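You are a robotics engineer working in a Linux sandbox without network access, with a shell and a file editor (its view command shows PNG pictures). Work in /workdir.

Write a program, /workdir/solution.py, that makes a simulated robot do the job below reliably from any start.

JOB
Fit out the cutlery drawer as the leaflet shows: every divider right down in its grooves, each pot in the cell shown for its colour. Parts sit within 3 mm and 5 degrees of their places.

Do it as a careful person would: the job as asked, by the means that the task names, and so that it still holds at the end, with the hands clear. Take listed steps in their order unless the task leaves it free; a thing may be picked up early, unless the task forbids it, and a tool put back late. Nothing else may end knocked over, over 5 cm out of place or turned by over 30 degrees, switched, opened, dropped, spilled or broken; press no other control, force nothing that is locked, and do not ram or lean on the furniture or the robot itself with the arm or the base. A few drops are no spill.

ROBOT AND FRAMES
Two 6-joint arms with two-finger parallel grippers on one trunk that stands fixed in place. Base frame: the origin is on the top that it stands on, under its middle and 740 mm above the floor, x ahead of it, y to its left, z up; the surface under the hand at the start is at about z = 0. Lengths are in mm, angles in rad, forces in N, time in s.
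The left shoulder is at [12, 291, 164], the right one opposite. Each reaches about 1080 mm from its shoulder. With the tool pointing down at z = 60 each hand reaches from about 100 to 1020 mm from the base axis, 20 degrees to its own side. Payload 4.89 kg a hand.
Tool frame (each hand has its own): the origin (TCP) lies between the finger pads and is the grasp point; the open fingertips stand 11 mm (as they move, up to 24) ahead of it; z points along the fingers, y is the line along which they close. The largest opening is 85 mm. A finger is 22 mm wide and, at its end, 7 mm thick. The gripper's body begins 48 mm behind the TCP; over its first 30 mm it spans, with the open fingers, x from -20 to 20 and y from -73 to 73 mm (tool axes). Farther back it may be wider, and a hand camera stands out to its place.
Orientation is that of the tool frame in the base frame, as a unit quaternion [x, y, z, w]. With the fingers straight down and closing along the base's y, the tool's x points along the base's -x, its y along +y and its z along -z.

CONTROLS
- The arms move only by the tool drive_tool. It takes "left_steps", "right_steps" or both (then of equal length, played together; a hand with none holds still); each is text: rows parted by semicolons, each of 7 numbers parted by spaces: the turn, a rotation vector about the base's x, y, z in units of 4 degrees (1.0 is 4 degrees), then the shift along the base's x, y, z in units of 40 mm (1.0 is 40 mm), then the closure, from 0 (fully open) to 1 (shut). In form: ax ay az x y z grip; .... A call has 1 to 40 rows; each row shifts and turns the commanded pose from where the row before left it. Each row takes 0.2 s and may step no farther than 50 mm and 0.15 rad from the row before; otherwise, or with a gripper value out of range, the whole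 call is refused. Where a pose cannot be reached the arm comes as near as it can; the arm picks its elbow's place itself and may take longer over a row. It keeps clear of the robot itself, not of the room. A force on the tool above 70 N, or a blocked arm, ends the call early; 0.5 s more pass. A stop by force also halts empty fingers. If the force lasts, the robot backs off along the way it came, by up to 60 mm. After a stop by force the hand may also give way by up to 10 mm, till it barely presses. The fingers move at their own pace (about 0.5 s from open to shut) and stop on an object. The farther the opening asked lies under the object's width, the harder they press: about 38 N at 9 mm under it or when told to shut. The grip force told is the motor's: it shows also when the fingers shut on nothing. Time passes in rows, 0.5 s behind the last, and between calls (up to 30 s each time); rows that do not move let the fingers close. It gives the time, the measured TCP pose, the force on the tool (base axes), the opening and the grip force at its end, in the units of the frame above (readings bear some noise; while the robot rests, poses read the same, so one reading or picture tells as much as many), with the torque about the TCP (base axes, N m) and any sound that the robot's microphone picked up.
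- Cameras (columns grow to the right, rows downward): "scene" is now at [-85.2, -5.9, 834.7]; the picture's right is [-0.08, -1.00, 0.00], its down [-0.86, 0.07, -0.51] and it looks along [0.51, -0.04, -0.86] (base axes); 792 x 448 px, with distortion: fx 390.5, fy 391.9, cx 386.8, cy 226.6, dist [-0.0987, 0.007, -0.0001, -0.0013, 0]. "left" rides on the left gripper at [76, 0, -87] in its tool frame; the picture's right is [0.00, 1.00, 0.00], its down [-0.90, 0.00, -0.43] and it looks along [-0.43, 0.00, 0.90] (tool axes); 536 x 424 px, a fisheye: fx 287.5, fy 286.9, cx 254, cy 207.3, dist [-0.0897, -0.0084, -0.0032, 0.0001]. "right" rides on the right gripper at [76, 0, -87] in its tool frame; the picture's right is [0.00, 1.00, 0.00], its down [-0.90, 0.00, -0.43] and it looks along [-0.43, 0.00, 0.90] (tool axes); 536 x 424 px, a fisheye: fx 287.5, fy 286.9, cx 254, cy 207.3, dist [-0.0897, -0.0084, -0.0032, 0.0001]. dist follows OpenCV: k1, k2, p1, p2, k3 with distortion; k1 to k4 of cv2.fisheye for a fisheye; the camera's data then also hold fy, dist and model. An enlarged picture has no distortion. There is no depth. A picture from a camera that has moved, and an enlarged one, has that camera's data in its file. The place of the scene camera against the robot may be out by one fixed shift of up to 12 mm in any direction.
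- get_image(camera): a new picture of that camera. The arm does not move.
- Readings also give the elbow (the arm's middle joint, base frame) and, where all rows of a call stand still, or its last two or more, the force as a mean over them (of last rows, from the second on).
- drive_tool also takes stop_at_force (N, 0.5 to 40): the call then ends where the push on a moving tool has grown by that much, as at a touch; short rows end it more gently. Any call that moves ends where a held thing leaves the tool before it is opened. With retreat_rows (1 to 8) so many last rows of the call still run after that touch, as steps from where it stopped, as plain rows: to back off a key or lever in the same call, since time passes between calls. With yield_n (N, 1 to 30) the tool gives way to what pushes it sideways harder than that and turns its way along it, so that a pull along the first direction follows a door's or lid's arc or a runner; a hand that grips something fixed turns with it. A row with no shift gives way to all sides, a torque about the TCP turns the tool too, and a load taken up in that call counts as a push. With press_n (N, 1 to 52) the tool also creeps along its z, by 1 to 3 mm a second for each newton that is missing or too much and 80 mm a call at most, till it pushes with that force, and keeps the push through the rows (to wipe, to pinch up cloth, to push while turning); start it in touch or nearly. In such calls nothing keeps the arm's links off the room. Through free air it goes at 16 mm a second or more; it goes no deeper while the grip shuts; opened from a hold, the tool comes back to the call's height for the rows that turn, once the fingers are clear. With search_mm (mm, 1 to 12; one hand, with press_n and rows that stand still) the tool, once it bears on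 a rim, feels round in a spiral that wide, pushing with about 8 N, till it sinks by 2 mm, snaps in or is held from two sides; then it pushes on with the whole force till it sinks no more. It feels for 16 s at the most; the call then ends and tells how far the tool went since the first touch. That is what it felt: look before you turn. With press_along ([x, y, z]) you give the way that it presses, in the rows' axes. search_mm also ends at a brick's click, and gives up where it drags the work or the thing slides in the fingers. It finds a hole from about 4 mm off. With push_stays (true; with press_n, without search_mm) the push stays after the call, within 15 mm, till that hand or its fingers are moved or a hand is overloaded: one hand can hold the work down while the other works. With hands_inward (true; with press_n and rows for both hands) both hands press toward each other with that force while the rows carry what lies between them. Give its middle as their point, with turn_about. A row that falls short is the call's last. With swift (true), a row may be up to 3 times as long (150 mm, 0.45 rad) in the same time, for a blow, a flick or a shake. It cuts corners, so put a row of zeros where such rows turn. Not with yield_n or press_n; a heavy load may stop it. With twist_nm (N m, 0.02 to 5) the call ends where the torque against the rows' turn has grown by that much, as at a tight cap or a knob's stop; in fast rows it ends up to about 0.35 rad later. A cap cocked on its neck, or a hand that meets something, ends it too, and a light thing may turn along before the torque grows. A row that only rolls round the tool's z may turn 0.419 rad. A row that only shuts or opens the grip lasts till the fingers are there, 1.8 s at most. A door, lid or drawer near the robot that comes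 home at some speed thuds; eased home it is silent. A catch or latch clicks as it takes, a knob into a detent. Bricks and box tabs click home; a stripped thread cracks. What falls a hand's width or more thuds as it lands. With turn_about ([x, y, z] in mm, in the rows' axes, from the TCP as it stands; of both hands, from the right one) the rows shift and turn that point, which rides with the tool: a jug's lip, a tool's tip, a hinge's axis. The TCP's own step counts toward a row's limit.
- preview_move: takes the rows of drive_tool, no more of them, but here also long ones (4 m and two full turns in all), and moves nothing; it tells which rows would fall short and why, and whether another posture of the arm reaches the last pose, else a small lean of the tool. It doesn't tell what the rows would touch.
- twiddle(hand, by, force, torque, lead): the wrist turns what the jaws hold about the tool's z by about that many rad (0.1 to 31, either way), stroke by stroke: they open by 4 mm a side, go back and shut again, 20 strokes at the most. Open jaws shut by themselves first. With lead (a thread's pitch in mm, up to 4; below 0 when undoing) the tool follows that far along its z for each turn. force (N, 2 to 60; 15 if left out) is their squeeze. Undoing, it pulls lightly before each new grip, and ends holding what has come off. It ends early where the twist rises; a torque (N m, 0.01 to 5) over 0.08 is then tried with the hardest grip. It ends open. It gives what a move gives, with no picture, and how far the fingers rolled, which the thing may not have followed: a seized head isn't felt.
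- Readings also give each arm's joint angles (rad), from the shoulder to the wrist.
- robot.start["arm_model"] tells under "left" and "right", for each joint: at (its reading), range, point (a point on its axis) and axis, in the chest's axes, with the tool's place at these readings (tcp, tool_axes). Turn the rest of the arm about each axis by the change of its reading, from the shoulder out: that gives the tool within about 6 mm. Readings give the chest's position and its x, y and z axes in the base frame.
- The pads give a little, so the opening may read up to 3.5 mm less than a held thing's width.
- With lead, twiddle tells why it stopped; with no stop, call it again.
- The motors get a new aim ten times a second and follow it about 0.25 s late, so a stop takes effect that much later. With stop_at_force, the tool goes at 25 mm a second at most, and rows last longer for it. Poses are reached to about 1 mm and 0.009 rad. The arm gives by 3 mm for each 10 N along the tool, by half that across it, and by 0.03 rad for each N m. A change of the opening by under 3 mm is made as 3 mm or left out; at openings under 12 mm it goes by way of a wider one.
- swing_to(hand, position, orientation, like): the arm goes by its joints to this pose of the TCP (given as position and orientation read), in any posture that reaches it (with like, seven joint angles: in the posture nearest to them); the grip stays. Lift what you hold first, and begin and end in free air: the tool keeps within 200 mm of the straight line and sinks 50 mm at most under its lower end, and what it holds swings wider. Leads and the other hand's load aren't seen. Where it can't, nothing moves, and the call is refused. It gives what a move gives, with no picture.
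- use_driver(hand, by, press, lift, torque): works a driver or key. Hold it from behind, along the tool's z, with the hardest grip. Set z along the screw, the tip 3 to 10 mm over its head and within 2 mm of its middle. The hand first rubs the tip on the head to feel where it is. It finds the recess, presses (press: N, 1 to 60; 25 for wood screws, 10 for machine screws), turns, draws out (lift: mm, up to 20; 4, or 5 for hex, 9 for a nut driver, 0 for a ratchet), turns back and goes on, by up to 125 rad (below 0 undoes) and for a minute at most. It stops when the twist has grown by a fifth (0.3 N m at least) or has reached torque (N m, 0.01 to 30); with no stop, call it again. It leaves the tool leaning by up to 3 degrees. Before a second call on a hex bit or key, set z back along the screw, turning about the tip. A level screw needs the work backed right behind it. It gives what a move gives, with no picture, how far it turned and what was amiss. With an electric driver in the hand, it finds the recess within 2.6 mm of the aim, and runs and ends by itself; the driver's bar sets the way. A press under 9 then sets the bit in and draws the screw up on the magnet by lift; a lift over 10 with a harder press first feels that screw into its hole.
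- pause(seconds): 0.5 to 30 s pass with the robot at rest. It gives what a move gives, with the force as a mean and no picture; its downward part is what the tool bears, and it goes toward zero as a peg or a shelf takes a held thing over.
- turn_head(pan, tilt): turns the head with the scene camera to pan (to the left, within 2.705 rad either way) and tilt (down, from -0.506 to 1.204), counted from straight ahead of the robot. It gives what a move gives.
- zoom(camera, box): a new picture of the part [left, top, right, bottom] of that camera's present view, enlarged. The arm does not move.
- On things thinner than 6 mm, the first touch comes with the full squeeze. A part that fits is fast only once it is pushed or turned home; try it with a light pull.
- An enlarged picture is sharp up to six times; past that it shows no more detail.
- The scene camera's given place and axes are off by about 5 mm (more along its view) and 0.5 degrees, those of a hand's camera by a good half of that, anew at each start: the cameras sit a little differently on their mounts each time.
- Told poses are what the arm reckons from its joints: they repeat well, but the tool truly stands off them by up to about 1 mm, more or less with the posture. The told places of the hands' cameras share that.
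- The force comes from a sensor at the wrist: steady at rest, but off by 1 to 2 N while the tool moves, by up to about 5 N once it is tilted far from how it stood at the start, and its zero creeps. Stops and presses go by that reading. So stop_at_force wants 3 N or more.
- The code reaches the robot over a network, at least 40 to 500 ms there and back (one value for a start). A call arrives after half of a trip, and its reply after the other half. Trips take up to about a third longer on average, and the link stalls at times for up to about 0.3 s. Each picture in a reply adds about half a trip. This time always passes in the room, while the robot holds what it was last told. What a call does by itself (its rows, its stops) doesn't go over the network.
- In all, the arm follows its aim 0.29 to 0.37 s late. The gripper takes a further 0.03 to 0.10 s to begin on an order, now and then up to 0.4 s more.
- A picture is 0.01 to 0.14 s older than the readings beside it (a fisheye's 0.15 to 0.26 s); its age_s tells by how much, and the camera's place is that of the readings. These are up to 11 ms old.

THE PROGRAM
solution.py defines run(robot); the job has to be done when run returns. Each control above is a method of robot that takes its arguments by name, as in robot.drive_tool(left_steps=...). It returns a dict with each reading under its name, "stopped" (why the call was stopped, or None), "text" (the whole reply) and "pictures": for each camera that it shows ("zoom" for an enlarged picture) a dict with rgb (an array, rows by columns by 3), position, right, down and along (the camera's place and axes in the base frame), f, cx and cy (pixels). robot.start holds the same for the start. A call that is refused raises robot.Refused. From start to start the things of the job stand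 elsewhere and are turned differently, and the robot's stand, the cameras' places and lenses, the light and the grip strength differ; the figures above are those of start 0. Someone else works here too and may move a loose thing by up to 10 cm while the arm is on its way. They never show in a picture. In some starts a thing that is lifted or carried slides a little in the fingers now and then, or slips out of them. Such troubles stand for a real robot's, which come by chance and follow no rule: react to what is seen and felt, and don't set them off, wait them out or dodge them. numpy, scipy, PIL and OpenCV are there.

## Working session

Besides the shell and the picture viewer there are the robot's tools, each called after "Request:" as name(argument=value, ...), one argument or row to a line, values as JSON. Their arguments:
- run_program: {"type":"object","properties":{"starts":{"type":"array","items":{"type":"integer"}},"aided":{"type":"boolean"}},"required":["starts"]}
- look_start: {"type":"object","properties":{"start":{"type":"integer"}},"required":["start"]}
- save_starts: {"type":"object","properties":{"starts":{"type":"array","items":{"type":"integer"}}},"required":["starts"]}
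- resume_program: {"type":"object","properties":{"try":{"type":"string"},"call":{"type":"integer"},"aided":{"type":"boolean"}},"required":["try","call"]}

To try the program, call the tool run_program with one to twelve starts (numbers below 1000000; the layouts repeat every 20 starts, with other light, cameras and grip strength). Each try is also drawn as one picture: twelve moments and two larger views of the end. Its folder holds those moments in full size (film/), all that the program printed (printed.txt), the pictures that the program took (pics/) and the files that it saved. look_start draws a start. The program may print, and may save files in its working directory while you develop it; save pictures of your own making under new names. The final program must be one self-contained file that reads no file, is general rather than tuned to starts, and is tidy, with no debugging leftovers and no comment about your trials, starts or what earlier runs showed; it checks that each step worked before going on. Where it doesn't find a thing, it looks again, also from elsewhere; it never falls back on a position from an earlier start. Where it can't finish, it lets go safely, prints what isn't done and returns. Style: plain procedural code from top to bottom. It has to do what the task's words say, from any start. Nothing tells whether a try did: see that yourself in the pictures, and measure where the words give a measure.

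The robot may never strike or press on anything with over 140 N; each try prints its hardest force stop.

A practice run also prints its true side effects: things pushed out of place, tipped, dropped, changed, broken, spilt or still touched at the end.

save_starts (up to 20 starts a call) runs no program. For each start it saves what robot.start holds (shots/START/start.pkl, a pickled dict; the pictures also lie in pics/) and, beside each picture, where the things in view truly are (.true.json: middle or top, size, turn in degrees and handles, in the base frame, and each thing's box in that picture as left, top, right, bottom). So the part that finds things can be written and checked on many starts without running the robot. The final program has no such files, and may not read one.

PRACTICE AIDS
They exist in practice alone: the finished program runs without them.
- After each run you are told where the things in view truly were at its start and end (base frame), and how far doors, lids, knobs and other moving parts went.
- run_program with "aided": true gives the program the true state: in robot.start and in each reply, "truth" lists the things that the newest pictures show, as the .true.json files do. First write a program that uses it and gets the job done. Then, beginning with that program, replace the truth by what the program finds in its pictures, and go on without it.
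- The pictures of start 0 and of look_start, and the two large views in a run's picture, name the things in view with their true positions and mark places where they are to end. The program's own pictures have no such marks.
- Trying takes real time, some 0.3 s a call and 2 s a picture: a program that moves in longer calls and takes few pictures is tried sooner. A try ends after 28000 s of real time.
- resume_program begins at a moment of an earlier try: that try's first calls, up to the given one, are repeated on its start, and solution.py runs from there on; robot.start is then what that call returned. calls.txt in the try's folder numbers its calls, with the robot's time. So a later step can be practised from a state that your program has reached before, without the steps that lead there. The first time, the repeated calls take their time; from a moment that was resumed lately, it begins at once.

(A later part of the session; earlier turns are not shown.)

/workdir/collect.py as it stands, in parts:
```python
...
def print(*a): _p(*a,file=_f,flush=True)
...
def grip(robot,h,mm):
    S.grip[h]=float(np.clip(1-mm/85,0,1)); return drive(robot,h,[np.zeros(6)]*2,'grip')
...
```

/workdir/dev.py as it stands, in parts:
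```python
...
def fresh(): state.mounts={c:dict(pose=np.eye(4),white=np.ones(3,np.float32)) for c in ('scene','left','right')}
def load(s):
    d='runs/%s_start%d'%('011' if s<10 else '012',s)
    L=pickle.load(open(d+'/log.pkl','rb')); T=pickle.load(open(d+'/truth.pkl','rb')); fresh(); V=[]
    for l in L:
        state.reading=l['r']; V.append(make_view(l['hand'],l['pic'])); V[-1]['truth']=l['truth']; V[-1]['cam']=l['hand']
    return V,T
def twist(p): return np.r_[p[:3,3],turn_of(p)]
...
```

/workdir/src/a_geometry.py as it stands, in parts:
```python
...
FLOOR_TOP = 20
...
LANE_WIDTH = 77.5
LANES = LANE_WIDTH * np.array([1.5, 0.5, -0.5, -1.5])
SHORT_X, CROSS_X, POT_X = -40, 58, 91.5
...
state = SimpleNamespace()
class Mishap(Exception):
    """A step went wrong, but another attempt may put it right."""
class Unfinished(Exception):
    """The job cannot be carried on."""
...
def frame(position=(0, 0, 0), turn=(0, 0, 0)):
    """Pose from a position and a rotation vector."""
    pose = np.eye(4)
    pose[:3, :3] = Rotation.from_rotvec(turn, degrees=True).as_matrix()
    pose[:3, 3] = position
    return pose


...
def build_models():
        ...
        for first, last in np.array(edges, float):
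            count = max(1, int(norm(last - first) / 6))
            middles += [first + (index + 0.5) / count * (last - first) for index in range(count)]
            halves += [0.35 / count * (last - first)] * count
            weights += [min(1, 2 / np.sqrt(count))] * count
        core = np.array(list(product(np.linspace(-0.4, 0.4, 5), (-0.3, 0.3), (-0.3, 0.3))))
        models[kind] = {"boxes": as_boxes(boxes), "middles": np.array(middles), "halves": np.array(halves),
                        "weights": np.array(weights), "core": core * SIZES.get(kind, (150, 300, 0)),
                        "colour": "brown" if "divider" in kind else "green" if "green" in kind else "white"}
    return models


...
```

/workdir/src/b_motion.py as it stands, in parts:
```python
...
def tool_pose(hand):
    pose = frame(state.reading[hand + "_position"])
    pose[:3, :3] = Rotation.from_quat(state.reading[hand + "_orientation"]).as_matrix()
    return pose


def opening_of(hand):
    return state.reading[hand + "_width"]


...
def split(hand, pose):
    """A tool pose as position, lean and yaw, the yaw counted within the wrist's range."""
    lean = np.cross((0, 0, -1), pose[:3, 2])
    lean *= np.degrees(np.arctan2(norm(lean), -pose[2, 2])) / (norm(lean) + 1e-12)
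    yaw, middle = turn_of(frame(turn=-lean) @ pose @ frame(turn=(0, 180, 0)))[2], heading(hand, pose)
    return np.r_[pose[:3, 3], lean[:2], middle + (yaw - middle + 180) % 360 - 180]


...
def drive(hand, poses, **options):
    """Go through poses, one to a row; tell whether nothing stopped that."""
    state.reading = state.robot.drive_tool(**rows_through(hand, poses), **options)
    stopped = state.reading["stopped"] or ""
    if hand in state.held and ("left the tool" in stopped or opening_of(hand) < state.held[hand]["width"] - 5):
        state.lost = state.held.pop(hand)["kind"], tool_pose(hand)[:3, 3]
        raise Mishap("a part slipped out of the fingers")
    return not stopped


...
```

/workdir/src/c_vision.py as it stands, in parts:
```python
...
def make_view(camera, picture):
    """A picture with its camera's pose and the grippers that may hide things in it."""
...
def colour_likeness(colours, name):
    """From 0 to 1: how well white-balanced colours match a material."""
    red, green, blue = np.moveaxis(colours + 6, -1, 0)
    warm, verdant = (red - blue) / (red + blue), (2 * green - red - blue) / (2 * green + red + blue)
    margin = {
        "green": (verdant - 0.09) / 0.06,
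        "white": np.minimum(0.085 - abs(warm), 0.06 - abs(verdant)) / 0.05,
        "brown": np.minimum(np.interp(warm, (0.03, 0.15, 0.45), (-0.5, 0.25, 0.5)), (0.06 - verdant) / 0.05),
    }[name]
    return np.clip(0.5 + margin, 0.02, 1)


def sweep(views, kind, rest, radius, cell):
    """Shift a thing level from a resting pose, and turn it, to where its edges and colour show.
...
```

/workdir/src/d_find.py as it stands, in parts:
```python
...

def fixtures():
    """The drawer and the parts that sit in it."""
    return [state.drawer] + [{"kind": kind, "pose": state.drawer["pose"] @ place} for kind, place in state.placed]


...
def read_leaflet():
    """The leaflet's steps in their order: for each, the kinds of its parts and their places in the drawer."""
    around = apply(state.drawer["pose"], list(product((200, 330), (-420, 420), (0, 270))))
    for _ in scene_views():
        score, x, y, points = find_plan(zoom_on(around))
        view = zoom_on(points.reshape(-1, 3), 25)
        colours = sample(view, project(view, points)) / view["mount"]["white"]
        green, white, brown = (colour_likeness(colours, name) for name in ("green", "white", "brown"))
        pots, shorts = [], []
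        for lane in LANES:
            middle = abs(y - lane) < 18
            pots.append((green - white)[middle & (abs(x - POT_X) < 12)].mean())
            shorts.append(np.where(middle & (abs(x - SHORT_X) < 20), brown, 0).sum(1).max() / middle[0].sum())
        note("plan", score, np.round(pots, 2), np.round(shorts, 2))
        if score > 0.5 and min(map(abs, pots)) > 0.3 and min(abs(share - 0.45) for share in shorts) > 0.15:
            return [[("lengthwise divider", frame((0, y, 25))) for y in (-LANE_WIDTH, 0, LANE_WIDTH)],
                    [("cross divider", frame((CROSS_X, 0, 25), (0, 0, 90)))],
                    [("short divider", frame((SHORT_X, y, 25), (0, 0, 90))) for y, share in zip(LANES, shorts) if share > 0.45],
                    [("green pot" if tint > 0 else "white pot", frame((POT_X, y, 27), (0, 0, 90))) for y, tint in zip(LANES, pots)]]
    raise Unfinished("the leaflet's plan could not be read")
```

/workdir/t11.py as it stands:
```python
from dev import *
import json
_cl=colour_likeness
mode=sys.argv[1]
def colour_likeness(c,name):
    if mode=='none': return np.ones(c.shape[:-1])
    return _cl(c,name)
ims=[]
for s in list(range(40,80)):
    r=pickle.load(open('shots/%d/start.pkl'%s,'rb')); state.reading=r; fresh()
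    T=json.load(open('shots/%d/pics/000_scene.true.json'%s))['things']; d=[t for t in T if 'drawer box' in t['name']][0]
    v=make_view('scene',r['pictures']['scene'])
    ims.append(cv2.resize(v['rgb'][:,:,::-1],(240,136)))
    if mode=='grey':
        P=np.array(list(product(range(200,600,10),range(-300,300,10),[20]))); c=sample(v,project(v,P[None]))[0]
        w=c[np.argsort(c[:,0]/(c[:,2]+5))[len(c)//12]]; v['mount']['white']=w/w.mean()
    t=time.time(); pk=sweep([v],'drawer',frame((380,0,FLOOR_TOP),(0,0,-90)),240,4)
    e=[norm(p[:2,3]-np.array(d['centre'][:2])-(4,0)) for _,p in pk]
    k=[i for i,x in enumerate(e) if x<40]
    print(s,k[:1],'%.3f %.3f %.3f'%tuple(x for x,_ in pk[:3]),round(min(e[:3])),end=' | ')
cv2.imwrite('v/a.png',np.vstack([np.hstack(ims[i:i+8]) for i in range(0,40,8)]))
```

View /workdir/v/a.png

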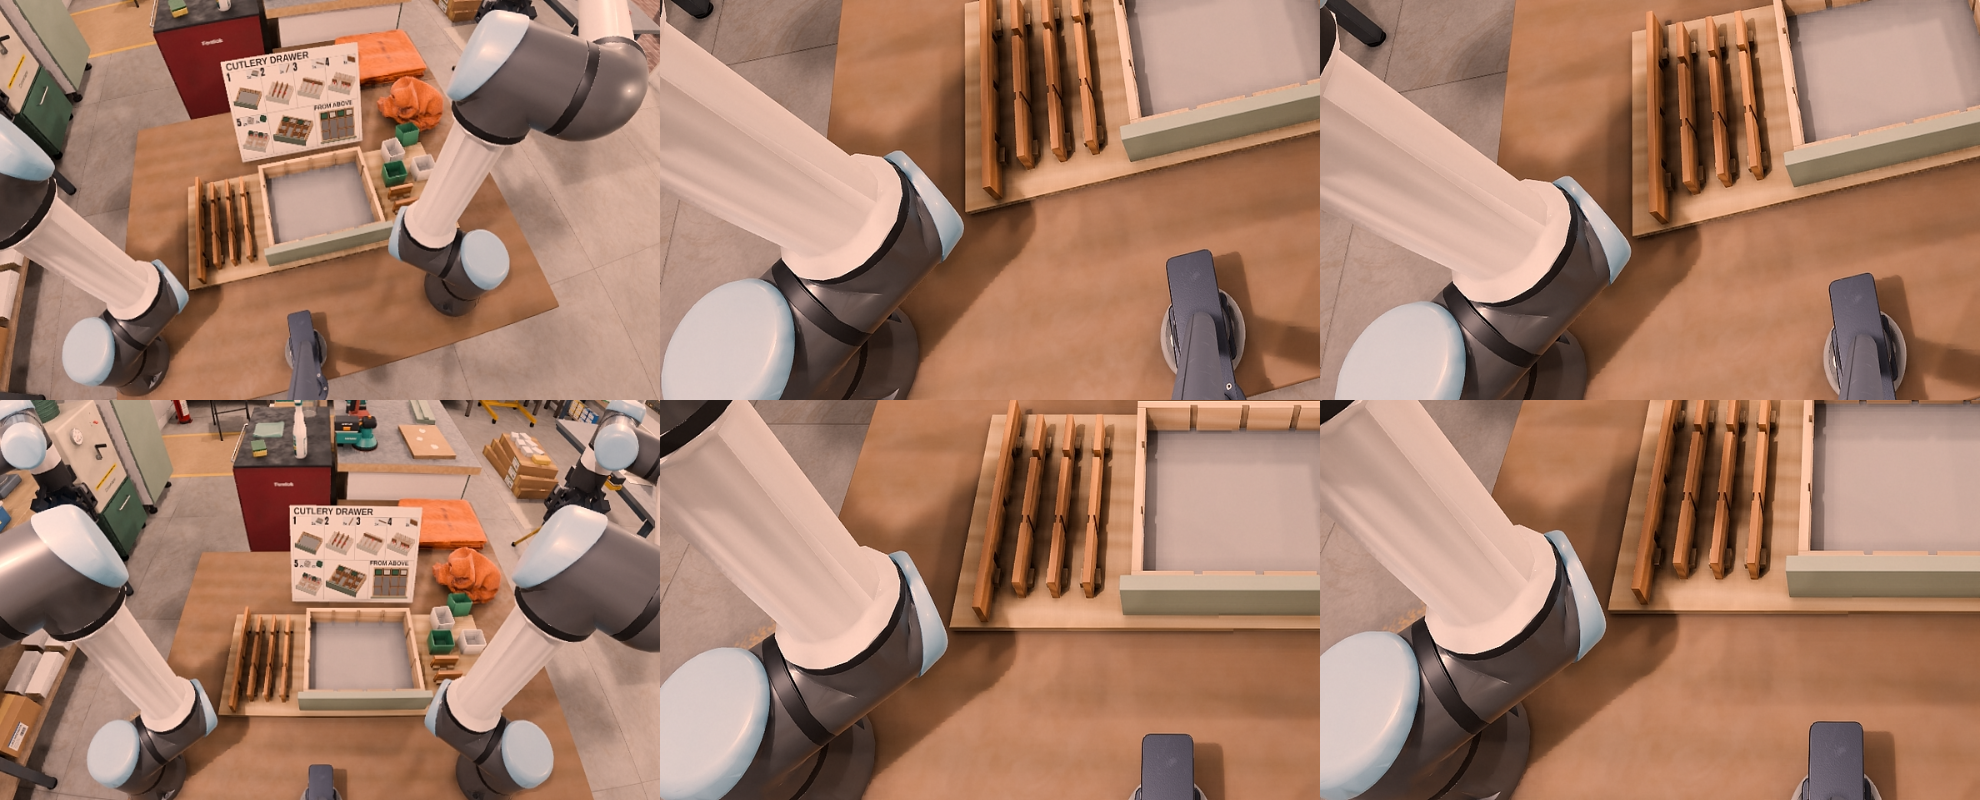

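```bash
cd /workdir && python - <<'EOF'
s=open('t11.py').read()
s=s.replace("T=json.load(open('shots/%d/pics/000_scene.true.json'%s))['things']; d=[t for t in T if 'drawer box' in t['name']][0]",
"T=sum([json.load(open('shots/%d/pics/000_%s.true.json'%(s,c)))['things'] for c in ('scene','left','right')],[]); d=([t for t in T if 'drawer box' in t['name']]+[t for t in T if 'parts board' in t['name']]+[dict(centre=[0,0])])[0]")
open('t11.py','w').write(s)
EOF
python t11.py none; echo; echo; python t11.py old
```

```text
40 [0] 0.322 0.195 0.125 18 | 41 [0] 0.386 0.179 0.166 4 | 42 [] 0.339 0.169 0.150 377 | 43 [0] 0.280 0.162 0.150 4 | 44 [0] 0.320 0.148 0.126 9 | 45 [0] 0.329 0.116 0.114 4 | 46 [0] 0.350 0.146 0.136 16 | 47 [0] 0.308 0.167 0.121 3 | 48 [0] 0.296 0.147 0.120 14 | 49 [0] 0.361 0.154 0.119 19 | 50 [0] 0.287 0.133 0.123 17 | 51 [0] 0.356 0.164 0.157 8 | 52 [0] 0.341 0.161 0.115 14 | 53 [0] 0.342 0.164 0.136 10 | 54 [0] 0.297 0.140 0.137 9 | 55 [0] 0.333 0.174 0.137 4 | 56 [0] 0.372 0.180 0.129 6 | 57 [0] 0.187 0.059 0.049 16 | 58 [0] 0.284 0.174 0.129 1 | 59 [0] 0.309 0.159 0.156 9 | 60 [0] 0.337 0.186 0.106 18 | 61 [0] 0.363 0.186 0.174 15 | 62 [0] 0.308 0.171 0.170 2 | 63 [0] 0.273 0.154 0.107 6 | 64 [0] 0.363 0.133 0.125 14 | 65 [0] 0.322 0.152 0.137 11 | 66 [0] 0.346 0.119 0.117 16 | 67 [0] 0.300 0.149 0.113 19 | 68 [0] 0.312 0.142 0.091 4 | 69 [0] 0.347 0.154 0.120 4 | 70 [0] 0.281 0.149 0.134 25 | 71 [0] 0.337 0.153 0.140 11 | 72 [0] 0.286 0.152 0.109 10 | 73 [0] 0.313 0.176 0.169 7 | 74 [0] 0.286 0.149 0.104 12 | 75 [0] 0.358 0.170 0.137 11 | 76 [0] 0.295 0.164 0.163 2 | 77 [0] 0.302 0.175 0.117 9 | 78 [0] 0.291 0.184 0.149 12 | 79 [0] 0.318 0.160 0.128 9 | 

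40 [0] 0.322 0.195 0.125 18 | 41 [0] 0.386 0.179 0.166 4 | 42 [] 0.339 0.169 0.150 377 | 43 [0] 0.280 0.162 0.150 4 | 44 [0] 0.320 0.148 0.126 9 | 45 [0] 0.329 0.116 0.114 4 | 46 [0] 0.350 0.146 0.136 16 | 47 [0] 0.308 0.167 0.121 3 | 48 [0] 0.296 0.147 0.120 14 | 49 [0] 0.361 0.154 0.119 19 | 50 [0] 0.287 0.133 0.123 17 | 51 [0] 0.356 0.164 0.157 8 | 52 [0] 0.341 0.161 0.115 14 | 53 [0] 0.342 0.164 0.136 10 | 54 [0] 0.297 0.140 0.137 9 | 55 [0] 0.333 0.174 0.137 4 | 56 [0] 0.372 0.180 0.129 6 | 57 [0] 0.187 0.059 0.049 16 | 58 [0] 0.284 0.174 0.129 1 | 59 [0] 0.309 0.159 0.156 9 | 60 [0] 0.337 0.186 0.106 18 | 61 [0] 0.363 0.186 0.174 15 | 62 [0] 0.308 0.171 0.170 2 | 63 [0] 0.273 0.154 0.107 6 | 64 [0] 0.363 0.133 0.125 14 | 65 [0] 0.322 0.152 0.137 11 | 66 [0] 0.346 0.119 0.117 16 | 67 [0] 0.300 0.149 0.113 19 | 68 [0] 0.312 0.142 0.091 4 | 69 [0] 0.347 0.154 0.120 4 | 70 [0] 0.281 0.149 0.134 25 | 71 [0] 0.337 0.153 0.140 11 | 72 [0] 0.286 0.152 0.109 10 | 73 [0] 0.313 0.176 0.169 7 | 74 [0] 0.286 0.149 0.104 12 | 75 [0] 0.358 0.170 0.137 11 | 76 [0] 0.295 0.164 0.163 2 | 77 [0] 0.302 0.175 0.117 9 | 78 [0] 0.291 0.184 0.149 12 | 79 [0] 0.318 0.160 0.128 9 | 
```

View /workdir/v/a.png

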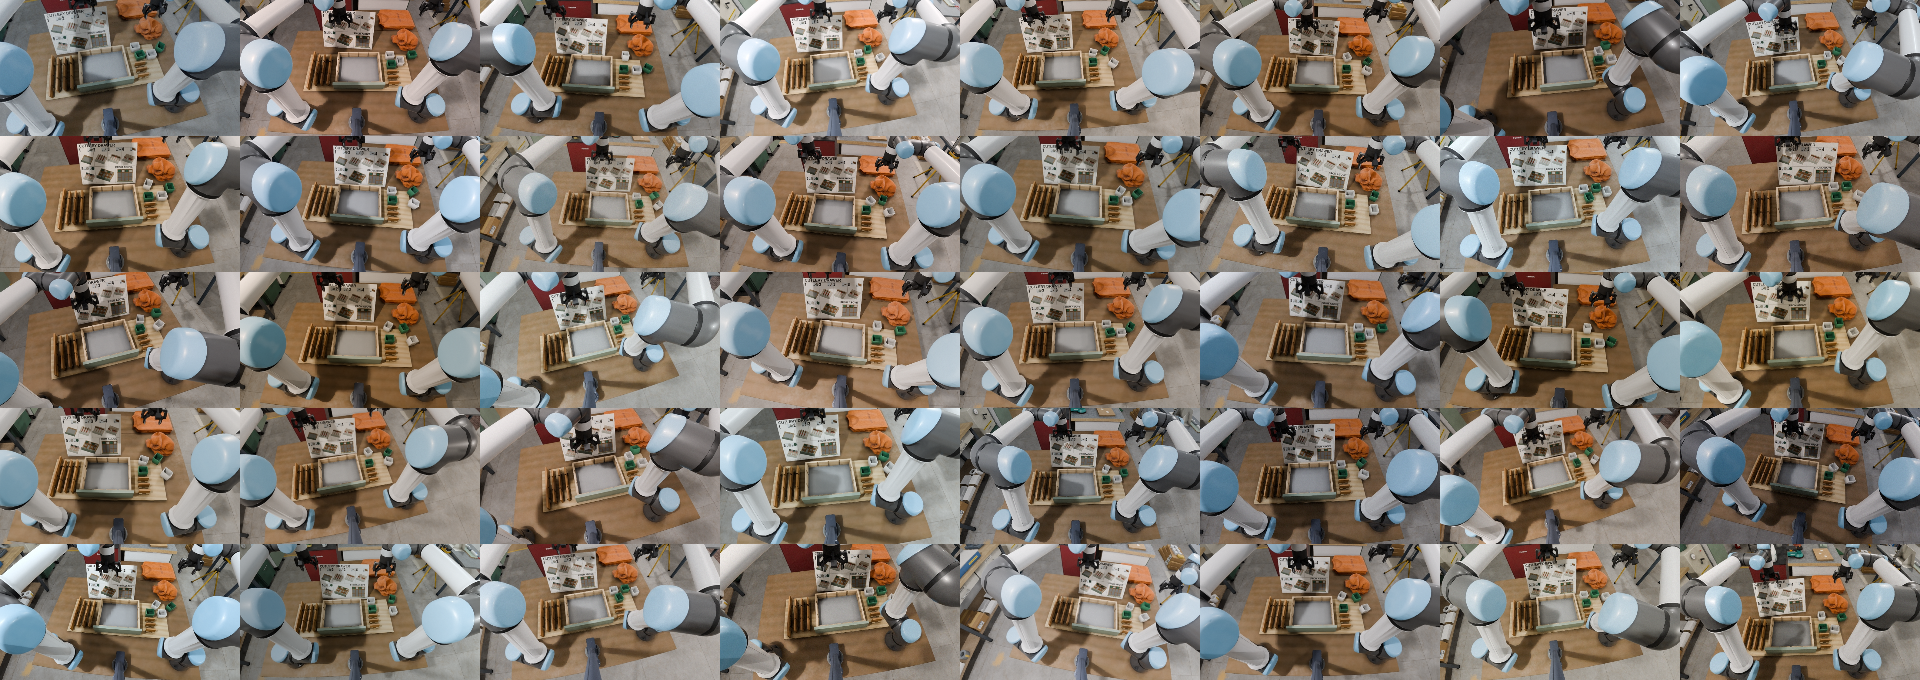

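```bash
cd /workdir && python - <<'EOF'
s=open('t11.py').read()
s=s.replace("ims=[]\n","import dev; dev.colour_likeness=colour_likeness\nims=[]\n")
s=s.replace("cv2.imwrite('v/a.png'","""
for n in ('005','009','014','019'):
    p=json.load(open('runs/018_start26/pics/%s_scene.json'%n)); p['rgb']=cv2.imread('runs/018_start26/pics/%s_scene.png'%n)[:,:,::-1].copy()
    fresh(); v=make_view('scene',p); pk=sweep([v],'drawer',frame((380,0,FLOOR_TOP),(0,0,-90)),240,4); print([(round(a,3),twist(b)[[0,1,5]].round()) for a,b in pk[:3]])
cv2.imwrite('v/a.png'""")
open('t11.py','w').write(s)
EOF
python t11.py none
```

```text
40 [0] 0.322 0.195 0.164 18 | 41 [0] 0.386 0.179 0.166 4 | 42 [] 0.339 0.188 0.157 377 | 43 [0] 0.280 0.162 0.150 4 | 44 [0] 0.320 0.180 0.178 9 | 45 [0] 0.332 0.174 0.172 4 | 46 [0] 0.350 0.161 0.157 16 | 47 [0] 0.308 0.167 0.158 3 | 48 [0] 0.296 0.152 0.147 14 | 49 [0] 0.361 0.161 0.147 19 | 50 [0] 0.287 0.165 0.146 17 | 51 [0] 0.356 0.175 0.170 8 | 52 [0] 0.341 0.180 0.173 14 | 53 [0] 0.342 0.164 0.151 10 | 54 [0] 0.297 0.140 0.140 9 | 55 [0] 0.333 0.180 0.156 4 | 56 [0] 0.372 0.180 0.164 6 | 57 [0] 0.345 0.184 0.179 16 | 58 [0] 0.284 0.178 0.174 1 | 59 [0] 0.309 0.159 0.159 9 | 60 [0] 0.337 0.204 0.142 18 | 61 [0] 0.363 0.186 0.174 15 | 62 [0] 0.345 0.175 0.171 2 | 63 [0] 0.323 0.163 0.162 4 | 64 [0] 0.363 0.177 0.148 14 | 65 [0] 0.322 0.192 0.166 11 | 66 [0] 0.346 0.173 0.143 16 | 67 [0] 0.300 0.149 0.126 19 | 68 [0] 0.312 0.157 0.152 4 | 69 [0] 0.347 0.158 0.150 4 | 70 [0] 0.281 0.161 0.159 25 | 71 [0] 0.337 0.201 0.179 11 | 72 [0] 0.286 0.161 0.140 10 | 73 [0] 0.313 0.213 0.193 7 | 74 [0] 0.286 0.149 0.140 12 | 75 [0] 0.358 0.178 0.176 11 | 76 [0] 0.295 0.164 0.163 2 | 77 [0] 0.302 0.183 0.175 9 | 78 [0] 0.291 0.192 0.162 12 | 79 [0] 0.318 0.171 0.147 9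 | [(np.float64(0.306), array([ 384., -112.,    0.])), (np.float64(0.178), array([328., 232., -73.])), (np.float64(0.156), array([376., 156., -81.]))]
[(np.float64(0.316), array([ 384., -112.,    0.])), (np.float64(0.161), array([352., 240., -53.])), (np.float64(0.159), array([328., 232., -73.]))]
[(np.float64(0.324), array([ 384., -112.,    0.])), (np.float64(0.166), array([320., 232., -73.])), (np.float64(0.161), array([380., 172., -90.]))]
[(np.float64(0.318), array([ 384., -112.,    0.])), (np.float64(0.168), array([328., 232., -73.])), (np.float64(0.145), array([376., 156., -81.]))]
```

```bash
cd /workdir && for s in 29 31; do grep -n -B6 -A3 '!' runs/018_start$s/log.txt | cut -c1-330 | tail -11; echo; done; grep -B8 -A12 'mishap' runs/018_start38/log.txt | cut -c1-200; grep -A12 -i 'lowered.*26.6' runs/018_start29/log.txt | cut -c1-220
```

```text
42-[27] inspect t=230 call 119 cpu 41: [0.87, 0.81, 0.72] [ 0.1   0.6  -0.38  0.07  0.34  0.  ]
43-      length [374.8  34.8  44.6] yaw 0.2 tilt 0.3 support 0.81 err [-0.2 -0.2 -0.4] true yaw -90.0 tilt 0
44-[28] grip t=230 call 120 cpu 41: -2.2 28 [  0.     0.   -18.98   0.     0.     0.  ]
45-      length [369.9 299.1  36.9] yaw 0.2 tilt 0.0 support 0.73 colour 0.97 merit 0.73 err [-0.1 -0.9 -0.1] true yaw -90.0 tilt 0
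46-[29] close look t=239 call 124 cpu 41: 0.923569623963768
47-      length [370.  299.5  36.9] yaw 0.1 tilt 0.1 support 0.84 err [-0.  -0.5 -0.1] true yaw -90.0 tilt 0
48:   ! 129 249.6 left [369.1, 299.4, 164.8] 0.0 stopped in row 5 (left hand): the held thing left the tool; the commanded pose is now the measured one []
49-[30] mishap t=250 call 130 cpu 41: a part slipped out of the fingers
50-[31] lost t=281 call 146 cpu 41: ('lengthwise divider', array([369.1, 299.4, 164.8]))

88-      short  [ 337.8 -105.2   36.9] yaw -179.9 tilt 0.2 support 0.38 colour 0.87 merit 0.38 err [-12.2  59.8  -0.1] true yaw -90.0 tilt 0
89-      short  [275.4 -92.   37.1] yaw -22.9 tilt 0.0 support 0.30 colour 0.82 merit 0.30 err [15.4 73.   0.1] true yaw -90.0 tilt 0
90-[53] grip t=337 call 210 cpu 61: -2.1 28 [  -0.     -0.    -18.98   -0.     -0.   -180.  ]
91-      short  [ 350.1 -165.6   36.7] yaw -90.1 tilt 0.0 support 0.74 colour 0.85 merit 0.74 err [ 0.1 -0.6 -0.3] true yaw -90.0 tilt 0
92-[54] close look t=352 call 214 cpu 61: 0.7827669231309778
93-      short  [ 349.8 -164.5   36.7] yaw -90.2 tilt 0.1 support 0.69 err [-0.2  0.5 -0.3] true yaw -90.0 tilt 0
94:   ! 219 361.3 right [349.7, -164.6, 165.5] 0.0 stopped in row 5 (right hand): the held thing left the tool; the commanded pose is now the measured one ['heard: thud']
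95-[55] mishap t=361 call 220 cpu 61: a part slipped out of the fingers
96-[56] lost t=385 call 234 cpu 61: ('short divider', array([ 349.7, -164.6,  165.5]))

[67] lowered t=480 call 278 cpu 60: 22.3 [-0.09  0.31  0.    0.13  0.28  0.24] [-1.1, -0.6, 1.2] [0.02, -0.11, 0.03]
[68] seated t=485 call 284 cpu 61: 0.76 0.76
[69] inspect t=485 call 284 cpu 61: [0.73, 0.73] [ 0.46  1.23 -0.02  0.42  0.3  -0.14]
      green  [415.2  51.   47. ] yaw 89.9 tilt 0.5 support 0.76 err [ 0.2 -1.  -0. ] true yaw -90.0 tilt 0
[70] grip t=485 call 285 cpu 62: -2.0 72 [ -0.     0.   -27.19   0.     0.     0.  ]
      white  [ 413.1 -513.8   27.8] yaw -80.6 tilt 0.1 support 0.68 colour 0.92 merit 0.68 err [0.1 0.2 0.8] true yaw -82.0 tilt 0
[71] close look t=496 call 289 cpu 62: 0.9897959183673469
      white  [ 413.2 -514.2   27.7] yaw -81.9 tilt 0.3 support 0.72 err [ 0.2 -0.2  0.7] true yaw -82.0 tilt 0
[72] mishap t=506 call 295 cpu 62: the fingers did not close on a white pot
[73] survey t=522 call 306 cpu 67:
      white  [ 445.1 -314.9   39. ] yaw -89.5 tilt 0.1 support 0.67 colour 1.00 merit 0.67 err [ 0.1  0.1 -0. ] true yaw -90.0 tilt 0
      white  [ 333.2 -531.1   26.6] yaw -81.6 tilt 0.1 support 0.65 colour 1.00 merit 0.65 err [ 0.2 -0.1 -0.4] true yaw -82.0 tilt 0
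      green  [ 360.  -314.9   38.8] yaw 90.0 tilt 0.2 support 0.64 colour 0.98 merit 0.64 err [-0.   0.1 -0.2] true yaw -90.0 tilt 0
[74] grip t=522 call 307 cpu 68: -1.9 72 [  -0.     -0.    -27.19   -0.     -0.   -180.  ]
      white  [ 445.1 -314.9   39. ] yaw -89.5 tilt 0.1 support 0.67 colour 1.00 merit 0.67 err [ 0.1  0.1 -0. ] true yaw -90.0 tilt 0
[75] close look t=533 call 311 cpu 68: 0.9897959183673469
      white  [ 445.  -314.4   38.9] yaw -89.7 tilt 0.1 support 0.76 err [-0.   0.6 -0.1] true yaw -90.0 tilt 0
[76] drawer seen t=549 call 320 cpu 69: [0.74, 0.86] [-0.22 -0.57 -0.73 -0.04 -0.02  0.06] [-0.14  0.07  0.23 -0.01 -0.    0.07]
[77] rolled t=549 call 320 cpu 69: 0.6145723329690875 0.6245138087022909 [ 0.04 -0.04  0.03  0.26  0.01  0.37]
[78] held t=549 call 320 cpu 69: [0.55, 0.66] [-0.75 -0.2  -0.05  0.    0.54  0.04]
      white  [416.7 -27.4 126.2] yaw -90.2 tilt 0.2 support 0.61 err [-0.3 -0.4  0.2] true yaw -90.0 tilt 0
[17] lowered t=198 call 95 cpu 36: 26.6 [-0.1   0.45  0.    0.03  0.27  0.  ] [-0.1, 0.6, -0.9] [0.03, -0.06, 0.01]
[18] drawer seen t=200 call 99 cpu 37: [0.79, 0.77, 0.74] [ 0.12 -0.09  0.   -0.01 -0.06 -0.01] [ 0.01 -0.58  0.41 -0.05 -0.01 -0.  ] [ 0.28  0.86 -0.6  -0.04  0.06 -0.06]
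[19] held t=200 call 99 cpu 37: [0.79, 0.73, 0.65] [ 0.24  0.03 -0.31 -0.06  0.03  0.09]
      length [374.6  34.8 119.9] yaw 0.3 tilt 0.4 support 0.73 err [-0.4  0.8 -0.1] true yaw -90.0 tilt 0
[20] settled t=210 call 104 cpu 38: [ 0.08 -0.24  0.63 -0.24 -0.06  0.02]
[21] lowered t=213 call 105 cpu 38: 18.7 [-0.71  0.16 -0.   -0.24 -0.06  0.02] [-0.4, 0.7, -0.7] [-0.07, -0.08, 0.02]
[22] drawer seen t=215 call 109 cpu 39: [0.8, 0.78, 0.75] [ 0.2  -0.15  0.2   0.   -0.05 -0.  ] [-0.   -0.72  0.47 -0.06 -0.01 -0.  ] [ 0.24  0.91 -0.58 -0.04  0.07 -0.06]
[23] held t=215 call 109 cpu 39: [0.78, 0.78, 0.63] [-0.15 -0.02  0.75 -0.02 -0.12  0.07]
      length [374.7  34.5 119.7] yaw 0.2 tilt 0.2 support 0.72 err [-0.3  0.5 -0.3] true yaw -90.0 tilt 0
[24] settled t=221 call 111 cpu 39: [-0.03 -0.17  0.4  -0.23 -0.05 -0.06]
[25] lowered t=224 call 112 cpu 39: 0.6 [-0.02  0.13  0.   -0.23 -0.05 -0.06] [-1.0, 0.5, 2.8] [0.0, 0.14, -0.03]
[26] seated t=230 call 119 cpu 41: 0.81 0.81
[27] inspect t=230 call 119 cpu 41: [0.87, 0.81, 0.72] [ 0.1   0.6  -0.38  0.07  0.34  0.  ]
```

```bash
cd /workdir && python - <<'EOF'
import re
def sub(f,a,b,n=1):
    s=open('src/'+f).read(); assert s.count(a)>=1,(f,a); open('src/'+f,'w').write(s.replace(a,b))
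sub('a_geometry.py','''"colour": "brown" if "divider" in kind else "green" if "green" in kind else "white"}''',
 '''"colour": "brown" if "divider" in kind else kind.split()[0] if "pot" in kind else "any"}''')
sub('c_vision.py','''        "green": (verdant''','''        "any": np.ones_like(warm),
        "green": (verdant''')
sub('b_motion.py','''    if hand in state.held and ("left the tool" in stopped or opening_of(hand) < state.held[hand]["width"] - 5):
        state.lost = state.held.pop(hand)["kind"], tool_pose(hand)[:3, 3]
        raise Mishap("a part slipped out of the fingers")
''','''    for holder, grip in state.held.items():
        if opening_of(holder) < grip["width"] - 5 or (holder == hand and "left the tool" in stopped):
            del state.held[holder]
            state.astray = tool_pose(holder)[:3, 3]
            raise Mishap(f"a {grip['kind']} slipped out of the fingers")
''')
sub('d_find.py','''def fixtures():
    """The drawer and the parts that sit in it."""
    return [state.drawer] + [{"kind": kind, "pose": state.drawer["pose"] @ place} for kind, place in state.placed]
''','''def seated_at(place):
    return {"kind": place["kind"], "pose": state.drawer["pose"] @ place["pose"]}


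def fixtures():
    """The drawer and the parts that sit in it."""
    return [state.drawer] + [seated_at(place) for place in state.places if place["filled"]]
''')
sub('d_find.py','''    """The leaflet's steps in their order: for each, the kinds of its parts and their places in the drawer."""''',
 '''    """The places in the drawer, each with the kind of its part and the leaflet's step that fills it."""''')
s=open('src/d_find.py').read()
a=s.index('            return [[("lengthwise'); b=s.index('    raise Unfinished("the leaflet')
s=s[:a]+'''            places = [(2, "lengthwise divider", (0, y, 25), 0) for y in (-LANE_WIDTH, 0, LANE_WIDTH)]
            places += [(3, "cross divider", (CROSS_X, 0, 25), 90)]
            places += [(4, "short divider", (SHORT_X, y, 25), 90) for y, share in zip(LANES, shorts) if share > 0.45]
            places += [(5, "green pot" if tint > 0 else "white pot", (POT_X, y, 27), 90) for y, tint in zip(LANES, pots)]
            return [{"step": step, "kind": kind, "pose": frame(middle, (0, 0, yaw)), "filled": False}
                    for step, kind, middle, yaw in places]
'''+s[b:]
open('src/d_find.py','w').write(s)
EOF
python - <<'EOF'
import cv2,glob
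f=sorted(glob.glob('/workdir/runs/018_start21/pics/*zoom.png'))
print(f[:5]); cv2.imwrite('/workdir/v/a.png',cv2.imread(f[2]))
EOF
```

```text
['/workdir/runs/018_start21/pics/007_zoom.png', '/workdir/runs/018_start21/pics/008_zoom.png', '/workdir/runs/018_start21/pics/010_zoom.png', '/workdir/runs/018_start21/pics/011_zoom.png', '/workdir/runs/018_start21/pics/044_zoom.png']
```

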